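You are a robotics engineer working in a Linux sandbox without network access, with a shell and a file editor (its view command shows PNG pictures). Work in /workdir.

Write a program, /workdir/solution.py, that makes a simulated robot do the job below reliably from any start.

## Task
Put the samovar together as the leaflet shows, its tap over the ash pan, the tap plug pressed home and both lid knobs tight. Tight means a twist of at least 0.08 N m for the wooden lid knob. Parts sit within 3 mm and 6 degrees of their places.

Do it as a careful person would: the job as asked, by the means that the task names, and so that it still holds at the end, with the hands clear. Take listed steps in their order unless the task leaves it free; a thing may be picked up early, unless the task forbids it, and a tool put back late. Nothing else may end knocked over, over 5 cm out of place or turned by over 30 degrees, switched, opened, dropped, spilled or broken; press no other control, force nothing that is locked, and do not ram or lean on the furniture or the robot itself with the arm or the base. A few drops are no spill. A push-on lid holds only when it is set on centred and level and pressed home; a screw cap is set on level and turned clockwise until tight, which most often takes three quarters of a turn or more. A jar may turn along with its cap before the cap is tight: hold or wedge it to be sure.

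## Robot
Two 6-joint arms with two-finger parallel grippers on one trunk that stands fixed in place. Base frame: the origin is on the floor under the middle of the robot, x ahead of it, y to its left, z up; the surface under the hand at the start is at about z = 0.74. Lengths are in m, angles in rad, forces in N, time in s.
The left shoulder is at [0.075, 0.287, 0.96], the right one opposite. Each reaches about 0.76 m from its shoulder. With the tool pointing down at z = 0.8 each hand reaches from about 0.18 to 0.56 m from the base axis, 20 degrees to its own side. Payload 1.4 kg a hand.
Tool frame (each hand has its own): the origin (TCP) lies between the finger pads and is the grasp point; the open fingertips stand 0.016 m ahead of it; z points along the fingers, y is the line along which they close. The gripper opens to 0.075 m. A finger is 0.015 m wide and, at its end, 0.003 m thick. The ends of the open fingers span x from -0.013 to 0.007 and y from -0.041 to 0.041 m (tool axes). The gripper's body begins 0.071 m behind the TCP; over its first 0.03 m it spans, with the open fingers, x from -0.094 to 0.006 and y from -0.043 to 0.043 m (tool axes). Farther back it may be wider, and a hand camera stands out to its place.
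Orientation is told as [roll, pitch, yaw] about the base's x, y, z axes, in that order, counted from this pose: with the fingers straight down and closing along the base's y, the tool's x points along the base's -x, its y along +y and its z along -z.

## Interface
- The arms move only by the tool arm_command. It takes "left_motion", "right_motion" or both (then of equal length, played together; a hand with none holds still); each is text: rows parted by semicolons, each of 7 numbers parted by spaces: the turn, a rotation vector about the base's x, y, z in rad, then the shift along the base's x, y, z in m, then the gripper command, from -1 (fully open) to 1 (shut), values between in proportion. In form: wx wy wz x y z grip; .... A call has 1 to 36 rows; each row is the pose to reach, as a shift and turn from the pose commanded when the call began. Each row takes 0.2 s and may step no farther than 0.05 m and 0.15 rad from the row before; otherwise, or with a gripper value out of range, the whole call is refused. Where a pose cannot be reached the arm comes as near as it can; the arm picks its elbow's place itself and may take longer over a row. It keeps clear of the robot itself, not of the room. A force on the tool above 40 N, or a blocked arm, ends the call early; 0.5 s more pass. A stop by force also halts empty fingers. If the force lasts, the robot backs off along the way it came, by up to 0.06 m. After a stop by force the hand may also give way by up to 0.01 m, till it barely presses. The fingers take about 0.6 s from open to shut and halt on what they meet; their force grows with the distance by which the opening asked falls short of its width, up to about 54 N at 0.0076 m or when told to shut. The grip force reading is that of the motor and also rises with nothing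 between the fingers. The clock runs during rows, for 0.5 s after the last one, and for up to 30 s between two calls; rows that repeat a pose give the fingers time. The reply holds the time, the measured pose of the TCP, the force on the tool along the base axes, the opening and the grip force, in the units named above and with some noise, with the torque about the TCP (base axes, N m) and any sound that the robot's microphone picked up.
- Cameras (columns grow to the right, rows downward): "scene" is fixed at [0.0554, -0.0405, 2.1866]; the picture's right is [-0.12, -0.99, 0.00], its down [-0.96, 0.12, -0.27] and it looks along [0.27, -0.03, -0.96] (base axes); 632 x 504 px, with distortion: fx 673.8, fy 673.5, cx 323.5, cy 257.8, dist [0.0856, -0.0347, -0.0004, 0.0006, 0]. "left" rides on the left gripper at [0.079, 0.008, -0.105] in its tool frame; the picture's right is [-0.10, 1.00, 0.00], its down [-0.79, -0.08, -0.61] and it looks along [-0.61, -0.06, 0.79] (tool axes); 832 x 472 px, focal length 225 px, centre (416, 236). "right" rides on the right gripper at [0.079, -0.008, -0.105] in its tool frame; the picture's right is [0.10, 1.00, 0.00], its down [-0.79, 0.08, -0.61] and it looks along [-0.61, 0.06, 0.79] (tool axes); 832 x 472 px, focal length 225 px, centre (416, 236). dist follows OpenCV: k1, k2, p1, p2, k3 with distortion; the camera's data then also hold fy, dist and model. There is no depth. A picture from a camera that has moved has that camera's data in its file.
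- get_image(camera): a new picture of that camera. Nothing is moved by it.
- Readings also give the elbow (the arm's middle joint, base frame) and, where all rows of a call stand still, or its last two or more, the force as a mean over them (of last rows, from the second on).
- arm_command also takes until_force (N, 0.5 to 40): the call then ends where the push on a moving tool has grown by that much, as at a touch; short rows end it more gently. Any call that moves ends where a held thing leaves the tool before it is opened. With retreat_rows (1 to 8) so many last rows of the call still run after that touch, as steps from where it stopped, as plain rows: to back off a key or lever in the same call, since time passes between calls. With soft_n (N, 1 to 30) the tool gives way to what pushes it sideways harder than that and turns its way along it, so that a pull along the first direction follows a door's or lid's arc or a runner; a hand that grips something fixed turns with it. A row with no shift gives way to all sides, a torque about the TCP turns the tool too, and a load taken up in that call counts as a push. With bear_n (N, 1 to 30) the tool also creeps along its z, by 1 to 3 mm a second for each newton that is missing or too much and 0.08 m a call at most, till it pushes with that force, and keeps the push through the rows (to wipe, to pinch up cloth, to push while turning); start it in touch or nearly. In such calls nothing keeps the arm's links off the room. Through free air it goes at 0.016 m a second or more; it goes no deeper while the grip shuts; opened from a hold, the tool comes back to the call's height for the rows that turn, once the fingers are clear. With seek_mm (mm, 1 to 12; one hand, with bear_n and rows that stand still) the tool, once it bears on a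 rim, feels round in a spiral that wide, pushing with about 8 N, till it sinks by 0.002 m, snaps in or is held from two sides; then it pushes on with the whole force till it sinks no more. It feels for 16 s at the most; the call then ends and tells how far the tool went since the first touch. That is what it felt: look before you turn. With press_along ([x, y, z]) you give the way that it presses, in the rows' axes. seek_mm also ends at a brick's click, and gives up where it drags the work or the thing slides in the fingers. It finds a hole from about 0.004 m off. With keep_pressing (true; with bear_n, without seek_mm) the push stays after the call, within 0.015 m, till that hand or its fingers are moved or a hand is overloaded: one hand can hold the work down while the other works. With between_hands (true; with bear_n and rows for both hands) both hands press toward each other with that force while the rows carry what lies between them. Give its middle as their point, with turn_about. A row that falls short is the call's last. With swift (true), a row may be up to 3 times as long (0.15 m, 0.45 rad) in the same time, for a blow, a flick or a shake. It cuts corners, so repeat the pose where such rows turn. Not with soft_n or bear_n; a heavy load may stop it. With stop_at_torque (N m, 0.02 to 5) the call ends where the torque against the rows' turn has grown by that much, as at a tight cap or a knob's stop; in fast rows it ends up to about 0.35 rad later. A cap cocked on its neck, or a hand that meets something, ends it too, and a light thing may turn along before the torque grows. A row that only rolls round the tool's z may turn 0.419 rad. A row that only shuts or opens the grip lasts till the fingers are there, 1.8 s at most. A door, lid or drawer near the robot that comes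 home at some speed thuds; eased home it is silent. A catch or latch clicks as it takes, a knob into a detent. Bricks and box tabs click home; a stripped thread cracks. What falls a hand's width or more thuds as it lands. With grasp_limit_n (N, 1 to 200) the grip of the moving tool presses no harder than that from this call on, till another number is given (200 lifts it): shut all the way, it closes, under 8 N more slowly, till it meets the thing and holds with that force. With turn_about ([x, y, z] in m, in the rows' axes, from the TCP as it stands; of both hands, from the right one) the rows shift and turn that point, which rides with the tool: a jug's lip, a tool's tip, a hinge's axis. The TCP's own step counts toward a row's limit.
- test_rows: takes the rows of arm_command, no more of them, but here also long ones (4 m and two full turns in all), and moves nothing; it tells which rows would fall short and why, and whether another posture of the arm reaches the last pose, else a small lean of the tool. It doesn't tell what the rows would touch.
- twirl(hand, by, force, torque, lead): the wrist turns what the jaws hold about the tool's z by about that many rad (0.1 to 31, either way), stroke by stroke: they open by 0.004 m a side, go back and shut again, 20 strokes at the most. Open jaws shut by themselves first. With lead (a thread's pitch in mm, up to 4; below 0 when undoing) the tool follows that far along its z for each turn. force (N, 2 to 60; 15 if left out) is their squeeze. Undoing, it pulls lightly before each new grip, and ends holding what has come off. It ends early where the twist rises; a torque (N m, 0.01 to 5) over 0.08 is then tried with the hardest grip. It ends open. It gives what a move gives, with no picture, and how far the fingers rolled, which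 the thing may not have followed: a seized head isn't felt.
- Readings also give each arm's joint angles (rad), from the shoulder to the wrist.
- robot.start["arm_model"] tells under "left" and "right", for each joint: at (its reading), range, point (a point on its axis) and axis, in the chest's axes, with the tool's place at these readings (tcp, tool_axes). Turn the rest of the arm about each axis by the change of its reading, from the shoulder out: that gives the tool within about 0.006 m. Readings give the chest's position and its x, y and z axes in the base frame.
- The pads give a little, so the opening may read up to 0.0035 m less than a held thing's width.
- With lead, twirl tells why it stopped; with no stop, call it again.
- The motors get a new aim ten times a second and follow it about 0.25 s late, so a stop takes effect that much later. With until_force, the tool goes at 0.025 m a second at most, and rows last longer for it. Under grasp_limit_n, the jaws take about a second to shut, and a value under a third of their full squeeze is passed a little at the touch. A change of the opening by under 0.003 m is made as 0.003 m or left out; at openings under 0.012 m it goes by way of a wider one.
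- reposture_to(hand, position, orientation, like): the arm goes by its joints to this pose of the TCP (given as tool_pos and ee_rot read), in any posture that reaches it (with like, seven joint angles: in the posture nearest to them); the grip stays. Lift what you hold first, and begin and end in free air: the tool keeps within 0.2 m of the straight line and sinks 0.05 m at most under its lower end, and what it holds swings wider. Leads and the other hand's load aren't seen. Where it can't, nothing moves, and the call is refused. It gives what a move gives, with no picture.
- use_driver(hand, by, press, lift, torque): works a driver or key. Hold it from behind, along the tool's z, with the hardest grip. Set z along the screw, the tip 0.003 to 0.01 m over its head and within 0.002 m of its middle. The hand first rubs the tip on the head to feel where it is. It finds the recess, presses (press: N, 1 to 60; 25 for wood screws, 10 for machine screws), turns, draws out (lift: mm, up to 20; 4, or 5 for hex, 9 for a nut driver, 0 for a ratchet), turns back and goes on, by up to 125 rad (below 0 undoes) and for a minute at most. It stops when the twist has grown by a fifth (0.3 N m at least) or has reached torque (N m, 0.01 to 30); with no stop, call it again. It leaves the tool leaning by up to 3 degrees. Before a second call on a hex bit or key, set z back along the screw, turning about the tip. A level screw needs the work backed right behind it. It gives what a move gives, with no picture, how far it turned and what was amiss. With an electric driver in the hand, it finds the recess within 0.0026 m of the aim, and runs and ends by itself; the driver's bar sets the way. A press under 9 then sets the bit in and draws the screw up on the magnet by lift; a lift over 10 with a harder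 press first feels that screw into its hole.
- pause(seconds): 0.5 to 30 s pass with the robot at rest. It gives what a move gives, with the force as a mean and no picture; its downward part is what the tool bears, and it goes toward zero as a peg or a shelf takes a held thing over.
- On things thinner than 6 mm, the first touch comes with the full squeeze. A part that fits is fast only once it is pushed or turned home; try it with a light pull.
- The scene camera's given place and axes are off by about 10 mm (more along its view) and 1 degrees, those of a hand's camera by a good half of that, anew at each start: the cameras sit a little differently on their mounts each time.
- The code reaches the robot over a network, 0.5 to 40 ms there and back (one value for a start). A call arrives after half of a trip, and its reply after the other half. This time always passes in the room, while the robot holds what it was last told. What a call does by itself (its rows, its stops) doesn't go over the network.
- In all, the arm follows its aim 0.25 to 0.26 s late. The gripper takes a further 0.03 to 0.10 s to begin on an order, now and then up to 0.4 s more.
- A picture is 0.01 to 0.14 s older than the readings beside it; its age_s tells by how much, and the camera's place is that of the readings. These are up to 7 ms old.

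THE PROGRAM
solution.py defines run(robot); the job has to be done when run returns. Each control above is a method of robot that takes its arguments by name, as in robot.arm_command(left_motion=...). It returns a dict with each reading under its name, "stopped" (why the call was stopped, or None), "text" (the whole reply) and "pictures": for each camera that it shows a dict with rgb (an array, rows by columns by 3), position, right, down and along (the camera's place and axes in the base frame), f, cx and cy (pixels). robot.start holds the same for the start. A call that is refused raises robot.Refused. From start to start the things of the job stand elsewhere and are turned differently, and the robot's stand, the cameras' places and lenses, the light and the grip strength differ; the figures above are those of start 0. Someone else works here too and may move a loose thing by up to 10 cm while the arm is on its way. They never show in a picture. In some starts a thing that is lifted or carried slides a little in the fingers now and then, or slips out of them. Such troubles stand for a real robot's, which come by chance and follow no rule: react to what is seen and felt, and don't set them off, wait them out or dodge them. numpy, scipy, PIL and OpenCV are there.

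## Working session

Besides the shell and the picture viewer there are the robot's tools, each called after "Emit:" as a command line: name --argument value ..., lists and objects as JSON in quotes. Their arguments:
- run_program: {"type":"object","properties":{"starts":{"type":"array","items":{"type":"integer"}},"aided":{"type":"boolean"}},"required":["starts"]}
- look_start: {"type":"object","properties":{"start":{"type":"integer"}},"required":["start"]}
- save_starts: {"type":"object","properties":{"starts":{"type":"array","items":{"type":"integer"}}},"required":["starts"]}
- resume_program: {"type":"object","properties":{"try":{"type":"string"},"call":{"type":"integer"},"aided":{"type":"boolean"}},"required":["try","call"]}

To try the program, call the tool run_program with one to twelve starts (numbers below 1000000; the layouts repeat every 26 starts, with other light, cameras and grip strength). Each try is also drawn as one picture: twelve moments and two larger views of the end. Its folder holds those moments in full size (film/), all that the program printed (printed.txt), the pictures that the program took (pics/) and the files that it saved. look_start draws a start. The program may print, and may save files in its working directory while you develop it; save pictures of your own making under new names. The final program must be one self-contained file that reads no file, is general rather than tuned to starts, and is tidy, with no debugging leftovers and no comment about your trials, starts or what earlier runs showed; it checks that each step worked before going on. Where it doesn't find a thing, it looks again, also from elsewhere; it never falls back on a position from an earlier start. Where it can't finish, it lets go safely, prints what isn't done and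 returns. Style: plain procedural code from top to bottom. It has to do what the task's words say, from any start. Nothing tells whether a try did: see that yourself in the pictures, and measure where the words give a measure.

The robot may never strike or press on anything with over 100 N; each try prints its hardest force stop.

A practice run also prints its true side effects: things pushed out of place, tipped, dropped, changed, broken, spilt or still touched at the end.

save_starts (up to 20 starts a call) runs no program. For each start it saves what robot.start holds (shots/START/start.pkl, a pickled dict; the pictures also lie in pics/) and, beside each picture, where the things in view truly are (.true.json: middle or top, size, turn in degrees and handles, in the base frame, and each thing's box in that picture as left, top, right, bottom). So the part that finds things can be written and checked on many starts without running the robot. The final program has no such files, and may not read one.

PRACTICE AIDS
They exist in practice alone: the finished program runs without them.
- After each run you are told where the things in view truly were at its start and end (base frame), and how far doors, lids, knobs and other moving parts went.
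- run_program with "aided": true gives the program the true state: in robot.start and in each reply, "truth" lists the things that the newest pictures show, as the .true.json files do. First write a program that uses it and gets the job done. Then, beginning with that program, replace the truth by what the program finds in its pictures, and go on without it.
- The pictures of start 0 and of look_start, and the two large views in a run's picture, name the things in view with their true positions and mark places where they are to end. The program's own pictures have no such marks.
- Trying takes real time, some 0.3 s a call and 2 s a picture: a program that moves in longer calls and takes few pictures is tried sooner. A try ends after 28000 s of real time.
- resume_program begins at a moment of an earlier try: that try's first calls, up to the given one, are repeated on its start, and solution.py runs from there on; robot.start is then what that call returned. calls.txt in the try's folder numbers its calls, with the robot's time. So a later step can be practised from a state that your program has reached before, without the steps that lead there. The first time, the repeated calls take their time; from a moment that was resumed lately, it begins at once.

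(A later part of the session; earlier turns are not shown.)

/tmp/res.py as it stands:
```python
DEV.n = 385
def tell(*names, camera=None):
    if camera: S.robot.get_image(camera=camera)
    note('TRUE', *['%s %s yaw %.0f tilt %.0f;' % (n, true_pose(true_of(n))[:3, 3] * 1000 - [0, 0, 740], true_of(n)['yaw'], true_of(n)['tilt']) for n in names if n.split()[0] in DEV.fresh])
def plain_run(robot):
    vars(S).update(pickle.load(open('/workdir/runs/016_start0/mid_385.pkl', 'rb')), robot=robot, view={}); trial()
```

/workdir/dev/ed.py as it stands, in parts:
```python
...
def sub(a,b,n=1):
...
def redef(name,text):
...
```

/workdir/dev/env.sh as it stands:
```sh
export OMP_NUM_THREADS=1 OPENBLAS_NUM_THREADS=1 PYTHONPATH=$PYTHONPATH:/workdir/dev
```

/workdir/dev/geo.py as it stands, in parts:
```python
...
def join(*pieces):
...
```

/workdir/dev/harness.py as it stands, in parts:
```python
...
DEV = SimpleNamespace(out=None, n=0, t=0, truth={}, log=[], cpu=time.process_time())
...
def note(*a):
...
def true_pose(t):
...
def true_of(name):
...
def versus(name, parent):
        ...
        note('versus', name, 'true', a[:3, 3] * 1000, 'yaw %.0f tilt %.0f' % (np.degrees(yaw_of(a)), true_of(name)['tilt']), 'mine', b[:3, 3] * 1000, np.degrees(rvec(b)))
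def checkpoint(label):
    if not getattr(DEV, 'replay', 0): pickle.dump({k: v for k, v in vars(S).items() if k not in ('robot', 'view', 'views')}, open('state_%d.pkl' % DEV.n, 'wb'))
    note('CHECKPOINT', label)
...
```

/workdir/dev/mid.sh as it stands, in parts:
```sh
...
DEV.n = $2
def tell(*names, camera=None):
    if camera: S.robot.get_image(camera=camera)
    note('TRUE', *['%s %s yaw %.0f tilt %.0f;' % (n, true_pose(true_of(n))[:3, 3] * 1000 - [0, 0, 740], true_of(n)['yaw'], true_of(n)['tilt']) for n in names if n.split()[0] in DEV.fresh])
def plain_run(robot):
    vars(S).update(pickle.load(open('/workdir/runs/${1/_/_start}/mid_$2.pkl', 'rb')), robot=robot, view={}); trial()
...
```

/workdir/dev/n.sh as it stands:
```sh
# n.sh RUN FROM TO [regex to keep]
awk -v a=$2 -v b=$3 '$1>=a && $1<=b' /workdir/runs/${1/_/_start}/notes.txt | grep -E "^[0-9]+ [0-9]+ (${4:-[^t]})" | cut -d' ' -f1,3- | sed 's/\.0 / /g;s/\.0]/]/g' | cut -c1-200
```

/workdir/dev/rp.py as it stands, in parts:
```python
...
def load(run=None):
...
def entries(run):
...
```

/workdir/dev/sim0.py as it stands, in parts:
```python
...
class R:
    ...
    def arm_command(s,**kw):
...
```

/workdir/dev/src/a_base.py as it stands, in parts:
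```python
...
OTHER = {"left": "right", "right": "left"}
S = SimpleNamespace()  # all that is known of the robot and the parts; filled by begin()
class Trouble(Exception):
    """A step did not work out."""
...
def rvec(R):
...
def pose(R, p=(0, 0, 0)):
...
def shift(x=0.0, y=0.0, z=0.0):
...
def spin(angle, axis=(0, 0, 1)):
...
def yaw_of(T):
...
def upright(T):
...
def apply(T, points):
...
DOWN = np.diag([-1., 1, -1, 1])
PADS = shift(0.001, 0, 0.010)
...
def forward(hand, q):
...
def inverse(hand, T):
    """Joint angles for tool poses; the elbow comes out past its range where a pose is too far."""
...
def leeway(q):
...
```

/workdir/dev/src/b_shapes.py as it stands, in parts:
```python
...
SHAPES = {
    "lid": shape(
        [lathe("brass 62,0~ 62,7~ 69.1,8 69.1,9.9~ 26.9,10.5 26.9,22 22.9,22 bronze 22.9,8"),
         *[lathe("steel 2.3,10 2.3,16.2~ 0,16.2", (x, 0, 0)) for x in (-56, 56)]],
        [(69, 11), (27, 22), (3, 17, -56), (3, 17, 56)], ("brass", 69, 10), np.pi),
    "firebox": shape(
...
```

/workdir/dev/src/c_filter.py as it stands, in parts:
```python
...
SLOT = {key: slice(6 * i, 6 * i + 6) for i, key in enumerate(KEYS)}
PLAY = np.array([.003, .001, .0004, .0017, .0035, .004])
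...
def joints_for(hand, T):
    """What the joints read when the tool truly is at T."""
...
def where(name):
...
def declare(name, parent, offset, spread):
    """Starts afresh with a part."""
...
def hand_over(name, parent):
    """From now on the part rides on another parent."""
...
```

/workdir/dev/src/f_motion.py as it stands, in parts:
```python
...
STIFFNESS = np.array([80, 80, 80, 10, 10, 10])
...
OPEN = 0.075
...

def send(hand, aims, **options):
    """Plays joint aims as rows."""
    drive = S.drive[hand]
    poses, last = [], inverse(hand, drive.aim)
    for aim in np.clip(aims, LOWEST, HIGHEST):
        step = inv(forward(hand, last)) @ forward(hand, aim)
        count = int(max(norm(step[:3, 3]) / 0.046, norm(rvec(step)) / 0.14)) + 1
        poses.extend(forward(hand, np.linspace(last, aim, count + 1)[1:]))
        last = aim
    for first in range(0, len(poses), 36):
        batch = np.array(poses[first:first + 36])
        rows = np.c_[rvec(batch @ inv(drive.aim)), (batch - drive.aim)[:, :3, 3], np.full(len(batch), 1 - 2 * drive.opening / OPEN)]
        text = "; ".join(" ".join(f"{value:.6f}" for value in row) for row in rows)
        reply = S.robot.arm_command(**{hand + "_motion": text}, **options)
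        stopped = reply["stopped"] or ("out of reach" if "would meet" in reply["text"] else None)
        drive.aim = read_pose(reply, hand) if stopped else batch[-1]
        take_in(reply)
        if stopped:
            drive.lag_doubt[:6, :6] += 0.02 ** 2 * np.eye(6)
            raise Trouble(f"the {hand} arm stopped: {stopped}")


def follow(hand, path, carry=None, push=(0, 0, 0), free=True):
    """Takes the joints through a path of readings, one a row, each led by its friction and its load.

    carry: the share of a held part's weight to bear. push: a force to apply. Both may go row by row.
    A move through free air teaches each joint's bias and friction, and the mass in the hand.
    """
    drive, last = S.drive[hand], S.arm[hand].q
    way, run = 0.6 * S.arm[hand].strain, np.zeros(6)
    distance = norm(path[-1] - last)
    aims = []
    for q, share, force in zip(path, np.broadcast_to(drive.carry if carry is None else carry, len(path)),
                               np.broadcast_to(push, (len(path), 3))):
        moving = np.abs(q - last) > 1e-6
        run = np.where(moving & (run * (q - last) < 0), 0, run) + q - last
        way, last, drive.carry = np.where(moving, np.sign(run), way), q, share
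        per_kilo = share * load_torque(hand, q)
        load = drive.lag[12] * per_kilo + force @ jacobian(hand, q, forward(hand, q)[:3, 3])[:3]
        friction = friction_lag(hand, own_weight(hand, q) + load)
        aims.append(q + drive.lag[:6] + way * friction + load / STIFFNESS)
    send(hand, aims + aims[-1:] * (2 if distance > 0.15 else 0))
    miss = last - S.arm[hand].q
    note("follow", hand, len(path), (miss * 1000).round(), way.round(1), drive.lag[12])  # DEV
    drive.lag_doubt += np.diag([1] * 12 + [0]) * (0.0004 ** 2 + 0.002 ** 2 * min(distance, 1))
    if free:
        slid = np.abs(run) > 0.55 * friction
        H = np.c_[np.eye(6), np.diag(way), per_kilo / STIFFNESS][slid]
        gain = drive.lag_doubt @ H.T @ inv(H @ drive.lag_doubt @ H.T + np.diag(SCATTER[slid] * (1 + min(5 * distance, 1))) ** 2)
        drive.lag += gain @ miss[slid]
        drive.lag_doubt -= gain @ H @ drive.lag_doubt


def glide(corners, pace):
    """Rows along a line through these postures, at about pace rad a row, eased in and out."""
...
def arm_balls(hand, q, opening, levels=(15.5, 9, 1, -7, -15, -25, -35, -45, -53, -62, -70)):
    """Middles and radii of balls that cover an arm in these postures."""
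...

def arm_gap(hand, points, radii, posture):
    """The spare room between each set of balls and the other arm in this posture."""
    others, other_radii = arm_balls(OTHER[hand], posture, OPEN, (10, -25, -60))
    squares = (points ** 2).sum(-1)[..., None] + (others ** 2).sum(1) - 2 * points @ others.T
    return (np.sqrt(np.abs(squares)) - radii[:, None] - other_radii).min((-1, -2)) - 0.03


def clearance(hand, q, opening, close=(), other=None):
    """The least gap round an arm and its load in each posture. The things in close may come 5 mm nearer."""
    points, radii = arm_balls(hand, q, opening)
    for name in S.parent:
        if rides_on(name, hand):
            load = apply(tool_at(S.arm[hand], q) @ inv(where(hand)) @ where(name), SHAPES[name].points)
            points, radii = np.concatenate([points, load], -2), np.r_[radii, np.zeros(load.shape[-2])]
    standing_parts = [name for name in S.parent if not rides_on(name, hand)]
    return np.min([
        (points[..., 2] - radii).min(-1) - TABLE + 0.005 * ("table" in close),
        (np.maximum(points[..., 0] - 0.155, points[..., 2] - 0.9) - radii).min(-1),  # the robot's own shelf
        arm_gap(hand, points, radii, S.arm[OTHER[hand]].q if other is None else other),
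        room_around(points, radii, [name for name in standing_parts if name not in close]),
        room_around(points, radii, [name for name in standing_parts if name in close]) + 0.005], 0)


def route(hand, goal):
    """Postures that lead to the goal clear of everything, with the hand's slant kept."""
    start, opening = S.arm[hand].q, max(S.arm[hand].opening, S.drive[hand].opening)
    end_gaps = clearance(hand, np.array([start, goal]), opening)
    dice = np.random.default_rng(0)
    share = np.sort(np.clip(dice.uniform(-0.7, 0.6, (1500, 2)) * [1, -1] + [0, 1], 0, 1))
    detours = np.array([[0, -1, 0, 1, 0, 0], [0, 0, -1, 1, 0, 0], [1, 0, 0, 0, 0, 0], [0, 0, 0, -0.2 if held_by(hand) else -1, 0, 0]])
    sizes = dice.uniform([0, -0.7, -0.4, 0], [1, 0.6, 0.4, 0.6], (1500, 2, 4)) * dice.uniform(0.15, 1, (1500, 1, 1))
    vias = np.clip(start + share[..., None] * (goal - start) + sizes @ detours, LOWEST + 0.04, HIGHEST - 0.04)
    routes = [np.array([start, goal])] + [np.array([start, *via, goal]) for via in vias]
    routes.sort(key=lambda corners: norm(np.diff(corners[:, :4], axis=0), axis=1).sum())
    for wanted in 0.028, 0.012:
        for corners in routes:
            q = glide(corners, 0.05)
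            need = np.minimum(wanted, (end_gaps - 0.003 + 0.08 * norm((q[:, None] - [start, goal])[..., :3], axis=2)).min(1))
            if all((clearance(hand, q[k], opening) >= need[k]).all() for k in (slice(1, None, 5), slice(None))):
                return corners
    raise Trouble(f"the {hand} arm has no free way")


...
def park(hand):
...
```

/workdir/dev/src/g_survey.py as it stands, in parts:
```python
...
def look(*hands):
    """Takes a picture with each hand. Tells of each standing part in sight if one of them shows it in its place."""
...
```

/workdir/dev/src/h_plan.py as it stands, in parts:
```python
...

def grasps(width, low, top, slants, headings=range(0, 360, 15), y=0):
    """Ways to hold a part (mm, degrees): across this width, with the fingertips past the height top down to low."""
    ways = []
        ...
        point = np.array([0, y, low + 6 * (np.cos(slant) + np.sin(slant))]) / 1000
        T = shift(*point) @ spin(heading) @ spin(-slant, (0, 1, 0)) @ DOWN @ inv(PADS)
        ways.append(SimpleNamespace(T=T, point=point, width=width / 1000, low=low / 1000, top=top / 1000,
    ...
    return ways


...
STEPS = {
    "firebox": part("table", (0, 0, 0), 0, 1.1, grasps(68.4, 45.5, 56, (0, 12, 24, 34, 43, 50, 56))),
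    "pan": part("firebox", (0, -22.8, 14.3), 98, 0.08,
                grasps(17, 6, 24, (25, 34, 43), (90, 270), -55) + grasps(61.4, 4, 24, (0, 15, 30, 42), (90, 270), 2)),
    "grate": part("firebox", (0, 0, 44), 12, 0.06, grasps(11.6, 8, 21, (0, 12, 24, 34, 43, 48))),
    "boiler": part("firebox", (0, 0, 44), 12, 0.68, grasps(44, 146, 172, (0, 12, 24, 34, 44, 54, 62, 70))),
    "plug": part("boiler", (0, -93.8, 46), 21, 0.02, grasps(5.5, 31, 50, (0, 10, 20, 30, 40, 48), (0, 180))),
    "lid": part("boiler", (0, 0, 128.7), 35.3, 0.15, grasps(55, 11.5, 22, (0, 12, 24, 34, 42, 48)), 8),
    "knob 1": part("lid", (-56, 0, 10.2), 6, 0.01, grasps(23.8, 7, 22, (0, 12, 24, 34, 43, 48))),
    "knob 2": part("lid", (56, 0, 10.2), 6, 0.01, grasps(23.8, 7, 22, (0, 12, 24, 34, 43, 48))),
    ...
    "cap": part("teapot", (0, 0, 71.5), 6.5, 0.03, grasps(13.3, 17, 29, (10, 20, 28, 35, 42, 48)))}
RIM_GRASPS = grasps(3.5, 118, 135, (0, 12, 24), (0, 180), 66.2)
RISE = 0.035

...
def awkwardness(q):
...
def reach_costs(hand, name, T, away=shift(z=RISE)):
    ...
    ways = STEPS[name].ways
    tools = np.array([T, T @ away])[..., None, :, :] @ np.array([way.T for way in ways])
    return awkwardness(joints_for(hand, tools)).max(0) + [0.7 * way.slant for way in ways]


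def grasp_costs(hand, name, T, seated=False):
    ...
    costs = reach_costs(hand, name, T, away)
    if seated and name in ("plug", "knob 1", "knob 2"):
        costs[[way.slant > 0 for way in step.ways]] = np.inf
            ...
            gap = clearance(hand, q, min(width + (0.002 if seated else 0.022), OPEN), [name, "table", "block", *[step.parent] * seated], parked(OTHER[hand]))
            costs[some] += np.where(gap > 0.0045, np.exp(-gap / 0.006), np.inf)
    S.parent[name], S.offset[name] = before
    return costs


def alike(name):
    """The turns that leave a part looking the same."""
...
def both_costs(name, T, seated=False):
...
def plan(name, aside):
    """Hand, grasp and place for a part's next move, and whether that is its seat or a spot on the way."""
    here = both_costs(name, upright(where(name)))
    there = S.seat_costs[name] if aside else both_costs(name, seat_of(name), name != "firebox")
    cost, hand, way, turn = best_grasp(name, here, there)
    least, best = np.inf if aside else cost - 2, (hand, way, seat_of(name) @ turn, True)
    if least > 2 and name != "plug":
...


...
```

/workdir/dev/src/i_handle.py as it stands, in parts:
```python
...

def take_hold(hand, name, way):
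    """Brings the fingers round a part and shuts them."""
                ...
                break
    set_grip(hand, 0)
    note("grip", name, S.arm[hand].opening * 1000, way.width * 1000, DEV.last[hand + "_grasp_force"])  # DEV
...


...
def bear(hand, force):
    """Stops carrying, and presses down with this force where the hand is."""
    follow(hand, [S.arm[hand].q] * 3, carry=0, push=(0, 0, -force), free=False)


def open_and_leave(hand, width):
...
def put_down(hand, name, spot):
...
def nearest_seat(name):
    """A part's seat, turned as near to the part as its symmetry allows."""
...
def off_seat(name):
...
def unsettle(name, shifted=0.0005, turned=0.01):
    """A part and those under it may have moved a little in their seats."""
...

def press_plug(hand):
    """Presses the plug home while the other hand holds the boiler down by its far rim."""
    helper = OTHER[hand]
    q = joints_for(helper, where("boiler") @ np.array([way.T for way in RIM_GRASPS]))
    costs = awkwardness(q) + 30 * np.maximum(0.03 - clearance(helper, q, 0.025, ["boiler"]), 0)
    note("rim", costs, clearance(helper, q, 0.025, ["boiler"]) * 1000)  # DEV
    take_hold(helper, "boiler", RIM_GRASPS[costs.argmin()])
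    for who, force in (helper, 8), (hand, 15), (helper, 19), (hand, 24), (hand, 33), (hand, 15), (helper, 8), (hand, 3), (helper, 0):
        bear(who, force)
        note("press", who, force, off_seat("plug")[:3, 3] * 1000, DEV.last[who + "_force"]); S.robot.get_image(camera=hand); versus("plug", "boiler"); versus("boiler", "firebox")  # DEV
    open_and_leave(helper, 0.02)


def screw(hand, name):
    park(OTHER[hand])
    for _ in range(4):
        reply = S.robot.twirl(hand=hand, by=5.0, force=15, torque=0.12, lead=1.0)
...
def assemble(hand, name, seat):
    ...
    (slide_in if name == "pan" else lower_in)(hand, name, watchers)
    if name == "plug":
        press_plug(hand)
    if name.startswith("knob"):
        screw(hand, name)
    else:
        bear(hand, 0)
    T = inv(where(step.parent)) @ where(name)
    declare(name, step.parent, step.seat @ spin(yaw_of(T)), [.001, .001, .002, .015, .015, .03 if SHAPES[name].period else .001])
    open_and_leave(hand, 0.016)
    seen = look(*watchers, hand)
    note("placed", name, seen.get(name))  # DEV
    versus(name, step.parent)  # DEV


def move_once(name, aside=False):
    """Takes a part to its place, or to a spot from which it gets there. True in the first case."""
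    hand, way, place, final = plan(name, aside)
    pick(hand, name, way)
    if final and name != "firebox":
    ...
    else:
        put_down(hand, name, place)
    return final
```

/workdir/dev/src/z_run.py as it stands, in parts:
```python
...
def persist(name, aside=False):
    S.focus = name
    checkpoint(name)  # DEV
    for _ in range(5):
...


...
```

```bash
cd /workdir/dev; . env.sh; cat > e1.py <<'E'
from ed import *
# play compensation
sub('''        aims.append(q + drive.lag[:6] + way * friction + load / STIFFNESS)
    send(hand, aims + aims[-1:] * (2 if distance > 0.15 else 0))
    miss = last - S.arm[hand].q
''','''        goal = q + (PLAY - S.x[SLOT[hand, "play"]]) * (way - S.arm[hand].strain) * (run != 0)
        aims.append(goal + drive.lag[:6] + way * friction + load / STIFFNESS)
    reply = send(hand, aims + aims[-1:] * (2 if distance > 0.15 else 0))
    miss = goal - S.arm[hand].q
''')
sub('''        drive.lag_doubt -= gain @ H @ drive.lag_doubt
''','''        drive.lag_doubt -= gain @ H @ drive.lag_doubt
    return reply
''')
sub('''            raise Trouble(f"the {hand} arm stopped: {stopped}")
''','''            raise Trouble(f"the {hand} arm stopped: {stopped}")
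    return reply
''')
sub('each led by its friction and its load.','each led by its friction, play and load.')
sub('''    follow(hand, [S.arm[hand].q] * 3, carry=0, push''','''    return follow(hand, [S.arm[hand].q] * 3, carry=0, push''')
# body
sub('''        (np.maximum(points[..., 0] - 0.155, points[..., 2] - 0.9) - radii).min(-1),  # the robot's own shelf
''','''        shelf_gap(points, radii),
''')
sub('''def arm_gap(''','''def shelf_gap(points, radii):
    """The same for the shelf that the arms stand on."""
    return (np.maximum(points[..., 0] - 0.15, points[..., 2] - 0.9) - radii).min(-1)


def arm_gap(''')
sub('''def route(''','''def meets_body(hand, poses):
    """Asks the robot whether it would refuse one of these tool poses as too near its own body."""
    aim = S.drive[hand].aim
    poses = shift(x=-0.008, z=-0.008) @ forward(hand, joints_for(hand, np.array(poses)))
    return any("robot's body" in S.robot.test_rows(**{hand + "_motion": rows_to(hand, T[None])})["text"]
               for T in poses if T[0, 3] < 0.3)


def route(''')
sub('''    aim = S.drive[hand].aim
    poses = shift(x=-0.008''','''    poses = shift(x=-0.008''')
sub('''        rows = np.c_[rvec(batch @ inv(drive.aim)), (batch - drive.aim)[:, :3, 3], np.full(len(batch), 1 - 2 * drive.opening / OPEN)]
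        text = "; ".join(" ".join(f"{value:.6f}" for value in row) for row in rows)
        reply = S.robot.arm_command(**{hand + "_motion": text}, **options)
''','''        reply = S.robot.arm_command(**{hand + "_motion": rows_to(hand, batch)})
''')
sub('def send(hand, aims, **options):','''def rows_to(hand, poses):
    drive = S.drive[hand]
    rows = np.c_[rvec(poses @ inv(drive.aim)), (poses - drive.aim)[:, :3, 3], np.full(len(poses), 1 - 2 * drive.opening / OPEN)]
    return "; ".join(" ".join(f"{value:.6f}" for value in row) for row in rows)


def send(hand, aims):''')
redef('set_grip','''
def set_grip(hand, opening):
    S.drive[hand].opening = min(opening, OPEN)
    send(hand, [inverse(hand, S.drive[hand].aim)] * 2)
''')
# plan
sub('headings=range(0, 360, 15), y=0):','headings=range(0, 360, 15), y=0, around=0):')
sub('T = shift(*point) @ spin(heading)','T = spin(np.radians(around)) @ shift(*point) @ spin(heading)')
sub('grasps(44, 146, 172, (0, 12, 24, 34, 44, 54, 62, 70))),','\n                   grasps(44, 146, 172, (0, 12, 24, 34, 44, 54, 62, 70)) + grasps(44, 156, 172, (0, 15, 30))),')
sub('12, 0.68, \n','12, 0.68,\n')
sub('(0, -93.8, 46), 21, 0.02, grasps(5.5, 31,','(0, -93.8, 48), 19.4, 0.02, grasps(5.5, 34,')
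sub('grasps(23.8, 7, 22,','grasps(23.8, 9, 22,',2)
sub('RIM_GRASPS = grasps(3.5, 118, 135, (0, 12, 24), (0, 180), 66.2)','RIM_GRASPS = [way for around in (0, -12, 12, -24, 24) for way in grasps(3.5, 118, 135, (0, 12, 24, 34), (0, 180), 66.2, around)]')
sub('[0.7 * way.slant for way in ways]','[0.7 * way.slant + 30 * (way.low - ways[0].low) for way in ways]')
sub('''            costs[some] += np.where(gap > 0.0045, np.exp(-gap / 0.006), np.inf)
    S.parent[name], S.offset[name] = before
''','''            costs[some] += np.where(gap > 0.0045, np.exp(-gap / 0.006), np.inf)
            costs[some] += 20 * np.maximum(0.04 - shelf_gap(*arm_balls(hand, q, width, (15, -60))), 0)
    S.parent[name], S.offset[name] = before
    if seated and name in KNOBS:
        costs += 10 / (np.isfinite(costs).sum() + 0.1) - 0.6  # short strokes
''')
sub('''name in ("plug", "knob 1", "knob 2")''','''name in ("plug", *KNOBS)''')
sub('RISE = 0.035','KNOBS = ("knob 1", "knob 2")\nRISE = 0.035')
sub('''    here = both_costs(name, upright(where(name)))
    there = S.seat''','''    here = both_costs(name, upright(where(name)))
    for hand, failed in S.failed:
        here[hand] += [3 * np.exp(-norm(way.T - failed.T) ** 2 / 0.1) for way in STEPS[name].ways]
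    there = S.seat''')
redef('press_plug','''
def press_plug(hand):
    """Presses the plug home while the other hand holds the boiler down by its far rim."""
    helper = OTHER[hand]
    q = joints_for(helper, where("boiler") @ np.array([way.T for way in RIM_GRASPS]))
    costs = (awkwardness(q) + [0.5 * way.slant + 15 * abs((way.T @ PADS)[0, 3]) for way in RIM_GRASPS]
             + 100 * np.maximum(0.05 - arm_gap(helper, *arm_balls(helper, q, 0.025), S.arm[hand].q), 0))
    note("rim", costs.min(), costs.argmin(), arm_gap(helper, *arm_balls(helper, q, 0.025), S.arm[hand].q)[costs.argmin()] * 1000)  # DEV
    take_hold(helper, "boiler", RIM_GRASPS[costs.argmin()])
    heard = ""
    for who, force in (helper, 8), (hand, 15), (helper, 19), (hand, 26), (hand, 35), (hand, 15), (helper, 8), (hand, 3), (helper, 0):
        if force < 30 or "snap" not in heard:
            heard += bear(who, force)["text"]
            note("press", who, force, off_seat("plug")[:3, 3] * 1000, DEV.last[who + "_force"], "snap" in heard)  # DEV
    open_and_leave(helper, 0.02)
''')
redef('screw','''
def stroke_range(hand, name, start):
    """The clockwise turns between which the hand can swing round a knob."""
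    turns = start + np.arange(-42, 43) * 0.1
    low, high = (over_knob(hand, where(name)[:3, 3], turns, lift) for lift in (0, 0.007))
    free = (np.minimum(leeway(low), leeway(high)) > 0.09) & (high[:, 2] > -1.1) & (np.abs(low[:, 5] - low[42, 5] - turns + start) < 2)
    free &= clearance(hand, high, 0.031, [name, "lid", "boiler"]) > 0.006
    free &= shelf_gap(*arm_balls(hand, low, 0.031)) > 0.03
    return turns[42 - np.cumprod(free[41::-1]).sum()], turns[42 + np.cumprod(free[43:]).sum()]


def over_knob(hand, places, turns, lift=0.0):
    return joints_for(hand, pose(np.eye(3), places) @ shift(z=0.017 + lift) @ spin(-turns) @ DOWN @ inv(PADS))


def screw(hand, name):
    """Turns a knob down its stud, stroke by stroke, till it is so tight that it drags the lid round against the arm."""
    def stud(drag):
        return (shift(*where("lid")[:3, 3]) @ spin(facing - drag) @ STEPS[name].seat)[..., :3, 3]

    def dragged():
        seat, held = STEPS[name].seat[:3, 3], (spin(-facing) @ shift(*-where("lid")[:3, 3]) @ where(hand) @ grip)[:3, 3]
        return -np.arctan(held[1] / seat[0])

    park(OTHER[hand])
    facing, turn, turned = yaw_of(nearest_seat("lid")), -yaw_of(where(hand) @ DOWN), 0
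    first, last = stroke_range(hand, name, turn)
    note("range", np.degrees([first, turn, last]))  # DEV
    for _ in range(40):
        grip = inv(where(hand)) @ where(name) @ shift(z=0.016)
        drag = dragged()
        while turn < last - 0.05:
            closing = turned > FREE_TURN - 0.1
            swing = min(last - turn, 0.16 if closing else FREE_TURN - turned)
            shares = np.linspace(0, 1, int(swing / 0.2) + 2)[1:]
            path = over_knob(hand, stud(drag * (1 - shares)), turn + swing * shares)
            follow(hand, glide([S.arm[hand].q, *path], 0.11), carry=0, push=(0, 0, -4 * closing), free=False)
            turn, turned, drag, before = turn + swing, turned + swing, dragged(), drag
            note("stroke", np.degrees(turned), np.degrees(drag), S.arm[hand].opening * 1000); tell(name, "lid", "boiler", camera=hand)  # DEV
            if drag > max(0.17, before + 0.3 * swing):
                return
        if turned > 2 * FREE_TURN:
            break
        hand_over(name, "lid")
        set_grip(hand, 0.031)
        path = over_knob(hand, stud(drag), np.linspace(turn, first, 16)[1:], np.r_[[0.007] * 14, 0.001])
        follow(hand, glide([S.arm[hand].q, *path], 0.11))
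        turn = first
        set_grip(hand, 0)
        hand_over(name, hand)
    raise Trouble(f"the {name} does not get tight")
''')
sub('KNOBS = ("knob 1", "knob 2")','KNOBS = ("knob 1", "knob 2")\nFREE_TURN = 22.5  # so far a knob turns well before it meets the lid')
sub('if name.startswith("knob"):','if name in KNOBS:')
sub('open_and_leave(hand, 0.016)','open_and_leave(hand, 0.007 if name in ("plug", *KNOBS) else 0.016)')
sub('''    hand, way, place, final = plan(name, aside)
''','''    for _ in range(12):
        hand, way, place, final = plan(name, aside)
        S.failed.append((hand, way))
        if not meets_body(hand, [where(name) @ way.T, place @ way.T]):
            break
''')
sub('''        put_down(hand, name, place)
    return final''','''        put_down(hand, name, place)
    S.failed = []
    return final''')
sub('    S.focus = name\n','    S.focus, S.failed = name, []\n')
sub('def checkpoint(','''def tell(*names, camera=None):
    if camera and getattr(DEV, 'chatty', 0): S.robot.get_image(camera=camera)
    if not camera or getattr(DEV, 'chatty', 0): note('TRUE', *['%s %s yaw %.0f tilt %.0f;' % (n, true_pose(true_of(n))[:3, 3] * 1000 - [0, 0, 740], true_of(n)['yaw'], true_of(n)['tilt']) for n in names if n.split()[0] in DEV.fresh])
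def checkpoint(''')
E
python e1.py; sed -i '/^def tell/,+2d' mid.sh; cat mid.sh
```

```text
# mid.sh RUN CALL experiment.py : the experiment defines trial()
[ -f /workdir/runs/${1/_/_start}/mid_$2.pkl ] || python -c "exec(open('rp.py').read());mkstate('$1',$2)"
cat > /tmp/res.py <<X
DEV.n = $2
def plain_run(robot):
    vars(S).update(pickle.load(open('/workdir/runs/${1/_/_start}/mid_$2.pkl', 'rb')), robot=robot, view={}); trial()
X
python build.py /tmp/res.py $3
```

```bash
cd /workdir/dev; . env.sh; cat > e1.py <<'E'
from ed import *
redef('screw','''
def screw(hand, name):
    """Turns a knob down its stud, stroke by stroke, till it is so tight that it drags the lid round against the arm."""
    park(OTHER[hand])
    lid, stud = shift(*where("lid")[:3, 3]) @ spin(yaw_of(nearest_seat("lid"))), STEPS[name].seat[:3, 3]
    turn, turned, drag = -yaw_of(where(hand) @ DOWN), 0, -yaw_of(off_seat("lid"))
    first, last = stroke_range(hand, name, turn)
    note("range", np.degrees([first, turn, last]))  # DEV
    while turned < 2 * FREE_TURN and last - first > 0.25:
        if turn > last - 0.1:
            set_grip(hand, 0.031)
            path = over_knob(hand, where(name)[:3, 3], np.linspace(turn, first, 16)[1:], np.r_[[0.007] * 14, 0.001])
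            follow(hand, glide([S.arm[hand].q, *path], 0.11))
            shut(hand, name)
            turn = first
        near_end = turned > FREE_TURN - 0.1
        swing = min(last - turn, 0.16 if near_end else FREE_TURN - turned)
        shares = np.linspace(0, 1, int(swing / 0.2) + 2)[1:]
        path = over_knob(hand, apply(lid @ spin(drag * (shares - 1)), stud[None])[:, 0], turn + swing * shares)
        follow(hand, glide([S.arm[hand].q, *path], 0.11), push=(0, 0, -4 * near_end), free=False)
        turn, turned, before = turn + swing, turned + swing, drag
        drag = -np.arctan((inv(lid) @ where(hand) @ PADS)[1, 3] / stud[0])
        S.offset["lid"] = S.offset["lid"] @ spin(before - drag)
        note("stroke", np.degrees(turned), np.degrees(drag), S.arm[hand].opening * 1000); tell(name, "lid", "boiler", camera=hand)  # DEV
        if drag > max(0.17, before + 0.3 * min(swing, 0.16)):
            unsettle("lid", 0.0015, 0.07)
            return
    raise Trouble(f"the {name} does not get tight")
''')
sub('''    set_grip(hand, 0)
    note("grip", name, S.arm[hand].opening * 1000, way.width * 1000, DEV.last[hand + "_grasp_force"])  # DEV
    if not -0.003 < S.arm[hand].opening - way.width < 0.003:
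        raise Trouble(f"the fingers missed the {name}")
''','''    shut(hand, name)
''')
sub('def take_hold(','''def shut(hand, name):
    set_grip(hand, 0)
    note("grip", name, S.arm[hand].opening * 1000, S.drive[hand].way.width * 1000, DEV.last[hand + "_grasp_force"])  # DEV
    if abs(S.arm[hand].opening - S.drive[hand].way.width) > 0.003:
        raise Trouble(f"the fingers missed the {name}")


def take_hold(''')
sub('''    if name == "plug":
        press_plug(hand)
    if name in KNOBS:
        screw(hand, name)
    else:
        bear(hand, 0)
    T = inv(where(step.parent)) @ where(name)
    declare(name, step.parent, step.seat @ spin(yaw_of(T)), [.001, .001, .002, .015, .015, .03 if SHAPES[name].period else .001])
''','''    T = inv(where(step.parent)) @ where(name)
    declare(name, step.parent, step.seat @ spin(yaw_of(T)), [.001, .001, .002, .015, .015, .03 if SHAPES[name].period else .001])
    if name == "plug":
        press_plug(hand)
    if name in KNOBS:
        screw(hand, name)
    bear(hand, 0)
''')
E
python e1.py; cat > /tmp/x.py <<'E'
def trial():
    hand='right'; name='knob 1'; step=STEPS[name]; DEV.chatty=1; S.failed=[]
    declare(name, step.parent, step.seat, [.001, .001, .002, .015, .015, .001])
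    screw(hand,name); bear(hand,0); open_and_leave(hand,.007); look(hand); tell(name,'lid','boiler'); versus('lid','boiler')
    S.done.append(name)
    for name in list(STEPS)[len(S.done):]:
        persist(name); S.done.append(name)
E
./mid.sh 016_0 385 /tmp/x.py
```

```text
1768 lines
```

Emit:
resume_program --try "016_start0" --call 385 --aided true

```text
start 0: the program ran to its end; ended at 602 s after 20 calls; force stops 0; side effects: none; picture: runs/020_start0/film.png
truly, at the start (base frame, m): samovar firebox middle [0.51, -0.035, 0.768], turned -98.0 degrees; ash pan middle [0.306, -0.049, 0.752], turned -87.0 degrees; fire grate middle [0.363, 0.367, 0.75], turned -149.0 degrees; brass boiler middle [0.623, 0.202, 0.826], turned -94.0 degrees; boiler lid middle [0.538, -0.219, 0.751], turned 94.0 degrees; teapot crown middle [0.321, -0.151, 0.759], turned -98.0 degrees; enamel teapot middle [0.459, -0.499, 0.778], turned -99.0 degrees; tea strainer middle [0.274, -0.442, 0.756], turned 140.0 degrees; enamel teapot lid middle [0.407, -0.291, 0.754], turned -91.0 degrees; tap plug middle [0.392, 0.201, 0.769], turned -119.0 degrees; wooden lid knob middle [0.29, 0.215, 0.751], turned 28.0 degrees; wooden lid knob middle [0.307, 0.093, 0.751], turned 18.0 degrees; key block middle [0.392, 0.201, 0.748], turned -119.0 degrees
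truly, at the end (base frame, m): ash pan middle [0.368, 0.007, 0.766], turned -164.0 degrees; fire grate middle [0.372, -0.015, 0.794], turned 91.0 degrees; brass boiler middle [0.364, 0.009, 0.87], turned -165.0 degrees; boiler lid middle [0.37, -0.017, 0.924], turned 166.0 degrees; teapot crown middle [0.321, -0.151, 0.759], turned -98.0 degrees; enamel teapot middle [0.459, -0.499, 0.778], turned -99.0 degrees; tea strainer middle [0.274, -0.442, 0.756], turned 140.0 degrees; enamel teapot lid middle [0.407, -0.291, 0.754], turned -91.0 degrees; tap plug middle [0.347, 0.074, 0.857], turned -166.0 degrees; wooden lid knob middle [0.29, 0.215, 0.751], turned 28.0 degrees; wooden lid knob middle [0.316, -0.003, 0.936], turned 69.0 degrees; key block middle [0.392, 0.201, 0.748], turned -119.0 degrees
TROUBLE the fingers missed the knob 1
calls 405 time 602.5 cpu 0
```

```bash
cd /workdir/dev; ./n.sh 020_0 0 2000 'range|stroke|TRUE|REPLY|plan|versus|TROUBLE|placed|grip' | sed 's/tilt 0//g' | head -150
```

```text
385 range [-166.6 -0.5 68.3]
386 stroke 68.75 -1.11 22.40
387 TRUE knob 1 [317 -27 186] yaw -155 ; lid [372 -16 173] yaw -169 ; boiler [372.7 -16.1 44] yaw -165 ;
391 grip knob 1 22.40 23.80 54.10
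393 stroke 303.67 2.02 22.40
394 TRUE knob 1 [318 -27 186] yaw -29 ; lid [373 -18 173] yaw -170 ; boiler [372.7 -16.1 44] yaw -165 ;
398 grip knob 1 22.40 23.80 54.30
400 stroke 538.58 -0.67 22.40
401 TRUE knob 1 [318 -28 185] yaw 95 ; lid [373 -18 173] yaw -170 ; boiler [372.7 -16.1 44] yaw -165 ;
405 grip knob 1 0.00 23.80 37.70
```

```bash
cd /workdir/dev; . env.sh; cat > e1.py <<'E'
from ed import *
sub('''            path = over_knob(hand, where(name)[:3, 3], np.linspace(turn, first, 16)[1:], np.r_[[0.007] * 14, 0.001])
            follow(hand, glide([S.arm[hand].q, *path], 0.11))
            shut(hand, name)
            turn = first
''','''            path = over_knob(hand, where(name)[:3, 3], np.r_[turn, np.linspace(turn, first, 16)], np.r_[0.01, [0.022] * 16])
            follow(hand, [*glide([S.arm[hand].q, *path[:2]], 0.04), *glide(path[1:], 0.125)])
            unsettle("lid", 0.001, 0.05)
            look(hand)
            S.drive[hand].opening, turn, drag = 0.035, first, -yaw_of(inv(lid) @ where("lid"))
            set_grip(hand, 0.035)
            follow(hand, glide([S.arm[hand].q, *over_knob(hand, where(name)[:3, 3], turn, np.array([0.015, 0]))], 0.03))
            note("regrip", (where(hand) @ PADS - where(name))[:3, 3] * 1000); versus("lid", "boiler")  # DEV
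            shut(hand, name)
''')
sub('S.drive[hand].opening, turn, drag = 0.035, first,','turn, drag = first,')
redef('stroke_range','''
def stroke_range(hand, name, start):
    """The clockwise turns between which the hand can swing round a knob."""
    turns = start + np.arange(-42, 43) * 0.1
    low, high = (over_knob(hand, where(name)[:3, 3], turns, lift) for lift in (0, 0.022))
    free = ((leeway(low) > 0.09) & (leeway(high) > 0.04) & (high[:, 2] > -1.15) & (np.abs(low[42, 5] + turns - start) < np.pi)
            & (shelf_gap(*arm_balls(hand, low, 0.035)) > 0.03))
    free = np.r_[np.cumprod(free[41::-1])[::-1], 1, np.cumprod(free[43:])] > 0
    ends = turns[free & (clearance(hand, low, 0.035, [name, "lid"]) > 0.004)]
    return ends.min(initial=start), ends.max(initial=start)
''')
E
python e1.py; ./mid.sh 016_0 385 /tmp/x.py
```

```text
1774 lines
```

Emit:
resume_program --try "016_start0" --call 385 --aided true

```text
start 0: the program ran to its end; ended at 844 s after 165 calls; force stops 0; side effects: sam knob0 is still touched; picture: runs/021_start0/film.png
truly, at the start (base frame, m): samovar firebox middle [0.51, -0.035, 0.768], turned -98.0 degrees; ash pan middle [0.306, -0.049, 0.752], turned -87.0 degrees; fire grate middle [0.363, 0.367, 0.75], turned -149.0 degrees; brass boiler middle [0.623, 0.202, 0.826], turned -94.0 degrees; boiler lid middle [0.538, -0.219, 0.751], turned 94.0 degrees; teapot crown middle [0.321, -0.151, 0.759], turned -98.0 degrees; enamel teapot middle [0.459, -0.499, 0.778], turned -99.0 degrees; tea strainer middle [0.274, -0.442, 0.756], turned 140.0 degrees; enamel teapot lid middle [0.407, -0.291, 0.754], turned -91.0 degrees; tap plug middle [0.392, 0.201, 0.769], turned -119.0 degrees; wooden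 lid knob middle [0.29, 0.215, 0.751], turned 28.0 degrees; wooden lid knob middle [0.307, 0.093, 0.751], turned 18.0 degrees; key block middle [0.392, 0.201, 0.748], turned -119.0 degrees
truly, at the end (base frame, m): samovar firebox middle [0.372, -0.016, 0.768], turned -164.0 degrees; ash pan middle [0.367, 0.007, 0.766], turned -164.0 degrees; brass boiler middle [0.363, 0.007, 0.87], turned -158.0 degrees; boiler lid middle [0.371, -0.018, 0.925], turned 175.0 degrees; teapot crown middle [0.321, -0.151, 0.759], turned -98.0 degrees; enamel teapot middle [0.459, -0.499, 0.778], turned -99.0 degrees; tea strainer middle [0.274, -0.442, 0.756], turned 140.0 degrees; enamel teapot lid middle [0.407, -0.291, 0.754], turned -91.0 degrees; tap plug middle [0.337, 0.07, 0.857], turned -159.0 degrees; wooden lid knob middle [0.427, -0.023, 0.939], turned 130.0 degrees; wooden lid knob middle [0.315, -0.013, 0.935], turned -107.0 degrees; key block middle [0.392, 0.201, 0.748], turned -119.0 degrees
the knob 2 does not get tight
TROUBLE the knob 2 does not get tight
calls 550 time 844.3 cpu 13
```

```bash
cd /workdir/dev; ./n.sh 021_0 0 2000 'range|stroke|TRUE|REPLY|plan|versus|TROUBLE|placed|regrip' | sed 's/tilt 0//g' | head -130
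```

```text
385 range [-166.6 -0.5 68.3]
386 stroke 68.75 -1.11 22.40
387 TRUE knob 1 [317 -27 186] yaw -155 ; lid [372 -16 173] yaw -169 ; boiler [372.7 -16.1 44] yaw -165 ;
393 regrip [-1.8 0.1 16.3]
393 versus lid true [0.7 -0.3 129] yaw -4  mine [0.8 0.3 128.9] [0 0.1 178]
396 stroke 303.67 -0.97 22.40
397 TRUE knob 1 [318 -26 186] yaw -29 ; lid [373 -17 173] yaw -171 ; boiler [372.7 -16.1 44] yaw -165 ;
403 regrip [0.4 -0.8 18.4]
403 versus lid true [-0 0.9 129] yaw -6  mine [-0 1.1 129] [0.1 0.1 177.4]
406 stroke 538.58 0.34 22.40
407 TRUE knob 1 [318 -28 185] yaw 96 ; lid [373 -17 173] yaw -170 ; boiler [372.7 -16.1 44] yaw -165 ;
413 regrip [-1.8 0.2 16.7]
413 versus lid true [-0 0.9 129] yaw -5  mine [-0 1.5 129] [0.1 0.1 178]
416 stroke 773.49 0.27 22.40
417 TRUE knob 1 [318 -26 185] yaw -138 ; lid [373 -17 173] yaw -171 ; boiler [372.7 -16.1 44] yaw -165 ;
423 regrip [-0.3 0.1 16.1]
423 versus lid true [-0 0.9 129] yaw -6  mine [-0.8 1.4 129.1] [0.1 0 176.6]
426 stroke 1008.41 -0.64 22.40
427 TRUE knob 1 [318 -28 184] yaw -13 ; lid [373 -15 173] yaw -167 ; boiler [372.7 -16.1 44] yaw -165 ;
433 regrip [-0.2 1.3 16.4]
433 versus lid true [-0.5 -1 129] yaw -2  mine [-1 -0 129.2] [-0.1 0 -179.2]
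436 stroke 1243.32 2.42 22.40
437 TRUE knob 1 [318 -27 185] yaw 111 tilt 1; lid [373 -16 173] yaw -168 tilt 1; boiler [372 -15.6 44] yaw -155 ;
443 regrip [-1.1 0.2 17.5]
443 versus lid true [-0.7 0.8 129] yaw -13  mine [-0.9 0.5 129.2] [0.1 -0 179.8]
445 stroke 1289.16 1.60 22.40
446 TRUE knob 1 [317 -27 184] yaw 65 ; lid [372 -16 173] yaw -168 ; boiler [372 -15.6 44] yaw -155 ;
447 stroke 1298.32 0.97 22.40
448 TRUE knob 1 [316 -28 183] yaw 57 ; lid [371 -17 173] yaw -168 ; boiler [372 -15.6 44] yaw -155 ;
449 stroke 1307.49 1.22 22.40
450 TRUE knob 1 [316 -28 183] yaw 47 ; lid [371 -17 173] yaw -168 ; boiler [372 -15.6 44] yaw -155 ;
451 stroke 1316.66 1.46 22.40
452 TRUE knob 1 [316 -28 183] yaw 38 ; lid [371 -17 173] yaw -168 ; boiler [372 -15.6 44] yaw -155 ;
453 stroke 1325.82 1.43 22.40
454 TRUE knob 1 [316 -28 183] yaw 29 ; lid [371 -17 173] yaw -168 ; boiler [372 -15.6 44] yaw -155 ;
455 stroke 1334.99 0.77 22.40
456 TRUE knob 1 [317 -28 183] yaw 20 ; lid [371 -17 173] yaw -168 ; boiler [372 -15.6 44] yaw -155 ;
457 stroke 1344.16 1.00 22.40
458 TRUE knob 1 [316 -28 183] yaw 10 ; lid [371 -17 173] yaw -168 ; boiler [371 -15.6 44] yaw -155 ;
459 stroke 1353.33 0.88 22.40
460 TRUE knob 1 [317 -28 183] yaw 1 ; lid [371 -17 173] yaw -168 ; boiler [372 -15.6 44] yaw -155 ;
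461 stroke 1362.49 0.59 22.40
462 TRUE knob 1 [317 -28 183] yaw -8 ; lid [371 -17 173] yaw -168 ; boiler [372 -15.6 44] yaw -155 ;
463 stroke 1371.66 0.50 22.40
464 TRUE knob 1 [317 -28 183] yaw -18 ; lid [371 -17 173] yaw -168 ; boiler [372 -15.6 44] yaw -155 ;
465 stroke 1380.83 0.87 22.40
466 TRUE knob 1 [317 -28 183] yaw -26 ; lid [371 -17 173] yaw -168 ; boiler [372 -15.6 44] yaw -155 ;
467 stroke 1390.00 0.51 22.40
468 TRUE knob 1 [317 -28 183] yaw -36 ; lid [371 -17 173] yaw -168 ; boiler [372 -15.6 44] yaw -155 ;
469 stroke 1399.16 0.38 22.40
470 TRUE knob 1 [317 -28 183] yaw -45 ; lid [371 -17 173] yaw -168 ; boiler [372 -15.6 44] yaw -155 ;
471 stroke 1408.33 0.48 22.40
472 TRUE knob 1 [317 -28 183] yaw -54 ; lid [371 -17 173] yaw -168 ; boiler [372 -15.6 44] yaw -155 ;
473 stroke 1417.50 0.46 22.40
474 TRUE knob 1 [317 -28 183] yaw -63 ; lid [371 -16 173] yaw -168 ; boiler [372 -15.6 44] yaw -155 ;
475 stroke 1426.66 0.19 22.40
476 TRUE knob 1 [317 -28 183] yaw -72 ; lid [371 -16 173] yaw -168 ; boiler [372 -15.6 44] yaw -155 ;
477 stroke 1435.83 0.05 22.40
478 TRUE knob 1 [316 -28 183] yaw -81 ; lid [372 -19 173] yaw -171 ; boiler [372.2 -16.9 44] yaw -157 ;
479 stroke 1445.00 0.61 22.40
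480 TRUE knob 1 [316 -28 183] yaw -90 ; lid [372 -19 173] yaw -171 ; boiler [372.2 -16.9 44] yaw -157 ;
481 stroke 1454.17 5.16 22.40
482 TRUE knob 1 [315 -23 183] yaw -98 ; lid [371 -19 173] yaw -176 ; boiler [372.2 -17.9 43] yaw -157 ;
483 stroke 1463.33 5.55 22.40
484 TRUE knob 1 [315 -21 183] yaw -103 tilt 1; lid [371 -21 172] yaw 180 tilt 1; boiler [372.2 -17.9 43] yaw -157 tilt 1;
485 stroke 1472.50 5.71 22.40
486 TRUE knob 1 [315 -19 183] yaw -104 tilt 1; lid [372 -21 172] yaw 178 tilt 1; boiler [371.7 -18.1 43] yaw -158 tilt 1;
487 stroke 1478.23 10.75 22.40
488 TRUE knob 1 [314 -14 183] yaw -109 tilt 1; lid [370 -21 172] yaw 173 tilt 1; boiler [370.7 -18.1 42] yaw -158 tilt 1;
492 TRUE knob 1 [315 -13 183] yaw -108 ; lid [371 -18 173] yaw 175 ; boiler [372.7 -17.1 44] yaw -158 ;
492 versus lid true [1.9 0.2 129] yaw -27  mine [0.2 1.2 129.1] [0.2 -0.1 166.4]
492 plan knob 2 5.51 left 0.00 False [31 14] [-24 27 38 29 -2 20] [-24 28 36 30 -2 -100]
493 REPLY test_rows None ['every row is in reach']
514 plan knob 2 2.45 right 0.00 True [42.1 -1.9] [66 58 -25 50 -2 -97] [44 37 -29 76 -2 -101]
515 REPLY test_rows None ['right hand would fall short: row 1 (row 1: joint 6 at its end (1 is at the shoulder); short by 0.431 m and 1.536 rad; another posture of the arm reaches the last pose)']
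544 versus knob 2 true [-56.2 0.1 21] yaw -45 tilt 1 mine [56.7 -0.2 22.1] [-0.3 -1 106.7]
549 versus knob 2 true [-56.2 0.1 15] yaw -45 tilt 1 mine [56.4 -0.4 14.6] [-0.2 -0.8 106.5]
550 range [-152.9 -147.2 -147.2]
550 TROUBLE the knob 2 does not get tight
```

```bash
cd /workdir/dev; . env.sh; ./n.sh 021_0 465 490 'follow'; ./n.sh 021_0 396 440 'follow'; cat > /tmp/a.py <<'E'
exec(open('rp.py').read());load()
for i,e in enumerate(entries('021_0')):
    if 465<=i+385<=490 and e[0]=='arm_command': print(i+385,e[2]['right_force'],e[2]['right_wrist_torque'],e[2]['right_gripper_width'])
E
python /tmp/a.py
```

```text
465 follow right 4 [-5 9 -11 10 -2 5] [-1 -1 1 -1 -1 1] 0.01
467 follow right 4 [-3 2 -5 3 -2 3] [-1 -1 1 1 -1 1] 0.01
469 follow right 4 [-2 -1 -1 0 -2 2] [-1 -1 1 -1 -1 1] 0.01
471 follow right 4 [-3 3 -6 5 -2 5] [-1 -1 1 -1 -1 1] 0.01
473 follow right 4 [-3 1 -4 2 -2 9] [-1 -1 1 -1 -1 1] 0.01
475 follow right 4 [-2 -0 1 -1 -2 13] [-1 -1 1 -1 -1 1] 0.01
477 follow right 4 [-4 5 -6 4 -3 13] [-1 -1 1 -1 1 1] 0.01
479 follow right 4 [-4 3 -4 4 -3 17] [-1 -1 1 -1 -1 1] 0.01
481 follow right 4 [-6 3 -8 14 12 17] [-1 -1 1 -1 -1 1] 0.01
483 follow right 4 [-6 2 -5 15 20 29] [-1 -1 1 1 1 1] 0.01
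485 follow right 4 [-4 -3 -0 14 22 33] [-1 -1 1 1 1 1] 0.01
487 follow right 4 [-12 -4 0 24 18 30] [1 -1 1 1 1 1] 0.01
489 follow right 3 [1 0 0 7 2 0] [-0.2 -0.4 0.6 0.6 0.6 0.6] 0.01
396 follow right 34 [1 3 -3 1 1 10] [1 -1 1 -1 -1 1] 0.01
400 follow right 35 [1 8 -8 4 3 2] [-1 -1 1 -1 1 -1] 0.01
403 follow right 6 [3 8 -4 3 0 2] [1 1 1 -1 -1 1] 0.01
406 follow right 34 [-5 5 -0 0 -4 5] [1 -1 1 -1 1 1] 0.01
410 follow right 35 [3 -1 3 0 1 3] [-1 -1 1 -1 1 -1] 0.01
413 follow right 6 [-1 1 -2 -2 5 4] [1 1 1 -1 -1 1] 0.01
416 follow right 34 [-1 -2 6 -1 -1 2] [1 -1 1 -1 -1 1] 0.01
420 follow right 35 [2 -1 8 -5 0 2] [-1 -1 1 -1 1 -1] 0.01
423 follow right 6 [2 -1 -2 2 5 1] [1 1 1 -1 -1 1] 0.01
426 follow right 34 [-2 1 -8 9 -6 1] [1 -1 1 -1 1 1] 0.01
430 follow right 35 [-3 4 -3 0 -2 -3] [-1 -1 1 -1 1 -1] 0.01
433 follow right 6 [-2 -6 6 -2 2 -5] [1 1 1 -1 -1 1] 0.01
436 follow right 34 [-2 -7 3 5 7 4] [1 -1 1 -1 -1 1] 0.01
440 follow right 36 [1 -7 -1 6 -2 -0] [-1 -1 1 -1 1 -1] 0.01
465 [6.4, 7.3, 6.6] [-0.33, 0.03, 0.09] 0.0224
467 [5.6, 7.4, 5.0] [0.02, -0.18, 0.13] 0.0224
469 [6.5, 7.6, 6.0] [-0.18, 0.01, 0.12] 0.0224
471 [3.7, 5.5, 4.8] [-0.22, 0.0, 0.13] 0.0224
473 [4.6, 5.1, 5.0] [-0.11, -0.08, 0.15] 0.0224
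475 [5.8, 6.4, 6.2] [-0.11, -0.04, 0.18] 0.0224
477 [6.4, 7.7, 7.0] [-0.2, 0.23, 0.25] 0.0224
479 [5.5, 6.6, 6.6] [-0.34, -0.01, 0.28] 0.0224
481 [6.3, 7.5, 5.2] [-0.28, 0.04, 0.32] 0.0224
483 [5.3, 8.2, 4.2] [-0.03, 0.04, 0.4] 0.0224
485 [5.7, 8.1, 4.2] [-0.08, -0.01, 0.4] 0.0224
487 [8.4, 7.9, 4.7] [0.0, 0.09, 0.45] 0.0224
489 [4.4, 3.9, 1.9] [-0.17, 0.08, 0.14] 0.0224
490 [5.2, 4.9, 2.4] [0.09, 0.04, 0.03] 0.0306
```

```bash
cd /workdir/dev; . env.sh; cat > /tmp/a.py <<'E'
exec(open('rp.py').read());load()
for z in .94,.962:
  for r in np.arange(.18,.48,.02):
    q=inverse('left',shift(.06+r,.3,z)@spin(np.arange(-31,32)*.1)@DOWN@inv(PADS));print(z,round(r,2),((leeway(q)>.05)&(q[:,2]>-1.15)).sum(),np.degrees(q[31]).round())
E
python /tmp/a.py | tail -15; grep -h " site" ../runs/01[0-6]_*/notes.txt | cut -c1-150
```

```text
0.962 0.18 45 [0.0 -10.0 26.0 75.0 -0.0 0.0]
0.962 0.2 45 [0.0 -6.0 22.0 74.0 -0.0 0.0]
0.962 0.22 43 [0.0 -2.0 18.0 74.0 -0.0 0.0]
0.962 0.24 43 [0.0 3.0 14.0 74.0 -0.0 0.0]
0.962 0.26 43 [0.0 7.0 9.0 74.0 -0.0 0.0]
0.962 0.28 43 [0.0 12.0 4.0 75.0 -0.0 0.0]
0.962 0.3 43 [0.0 16.0 -2.0 76.0 -0.0 0.0]
0.962 0.32 43 [0.0 21.0 -8.0 77.0 -0.0 0.0]
0.962 0.34 43 [0.0 25.0 -15.0 79.0 -0.0 0.0]
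0.962 0.36 43 [0.0 30.0 -22.0 82.0 -0.0 0.0]
0.962 0.38 42 [0.0 36.0 -31.0 85.0 -0.0 0.0]
0.962 0.4 22 [0.0 43.0 -43.0 90.0 -0.0 0.0]
0.962 0.42 12 [0.0 53.0 -61.0 98.0 -0.0 0.0]
0.962 0.44 4 [0.0 62.0 -76.0 105.0 -0.0 0.0]
0.962 0.46 0 [0.0 63.0 -76.0 104.0 -0.0 0.0]
26 38 site [36.0 -2.0] -165.00 10.18 ['pan', 'knob 1']
26 38 site [32.0 12.0] -165.00 9.81 ['pan', 'knob 1']
26 38 site [34.0 -2.0] -165.00 10.66 ['pan', 'knob 1', 'crown']
26 38 site [32.0 12.0] -165.00 9.97 ['pan', 'knob 1']
26 44 site [36.0 -2.0] -165.00 10.28 ['pan', 'knob 1']
26 45 site [30.0 -2.0] 165.00 10.29 ['pan', 'crown']
26 45 site [32.0 12.0] -165.00 10.04 ['pan', 'knob 1']
26 45 site [32.0 4.0] -165.00 11.26 ['pan', 'knob 1', 'crown']
```

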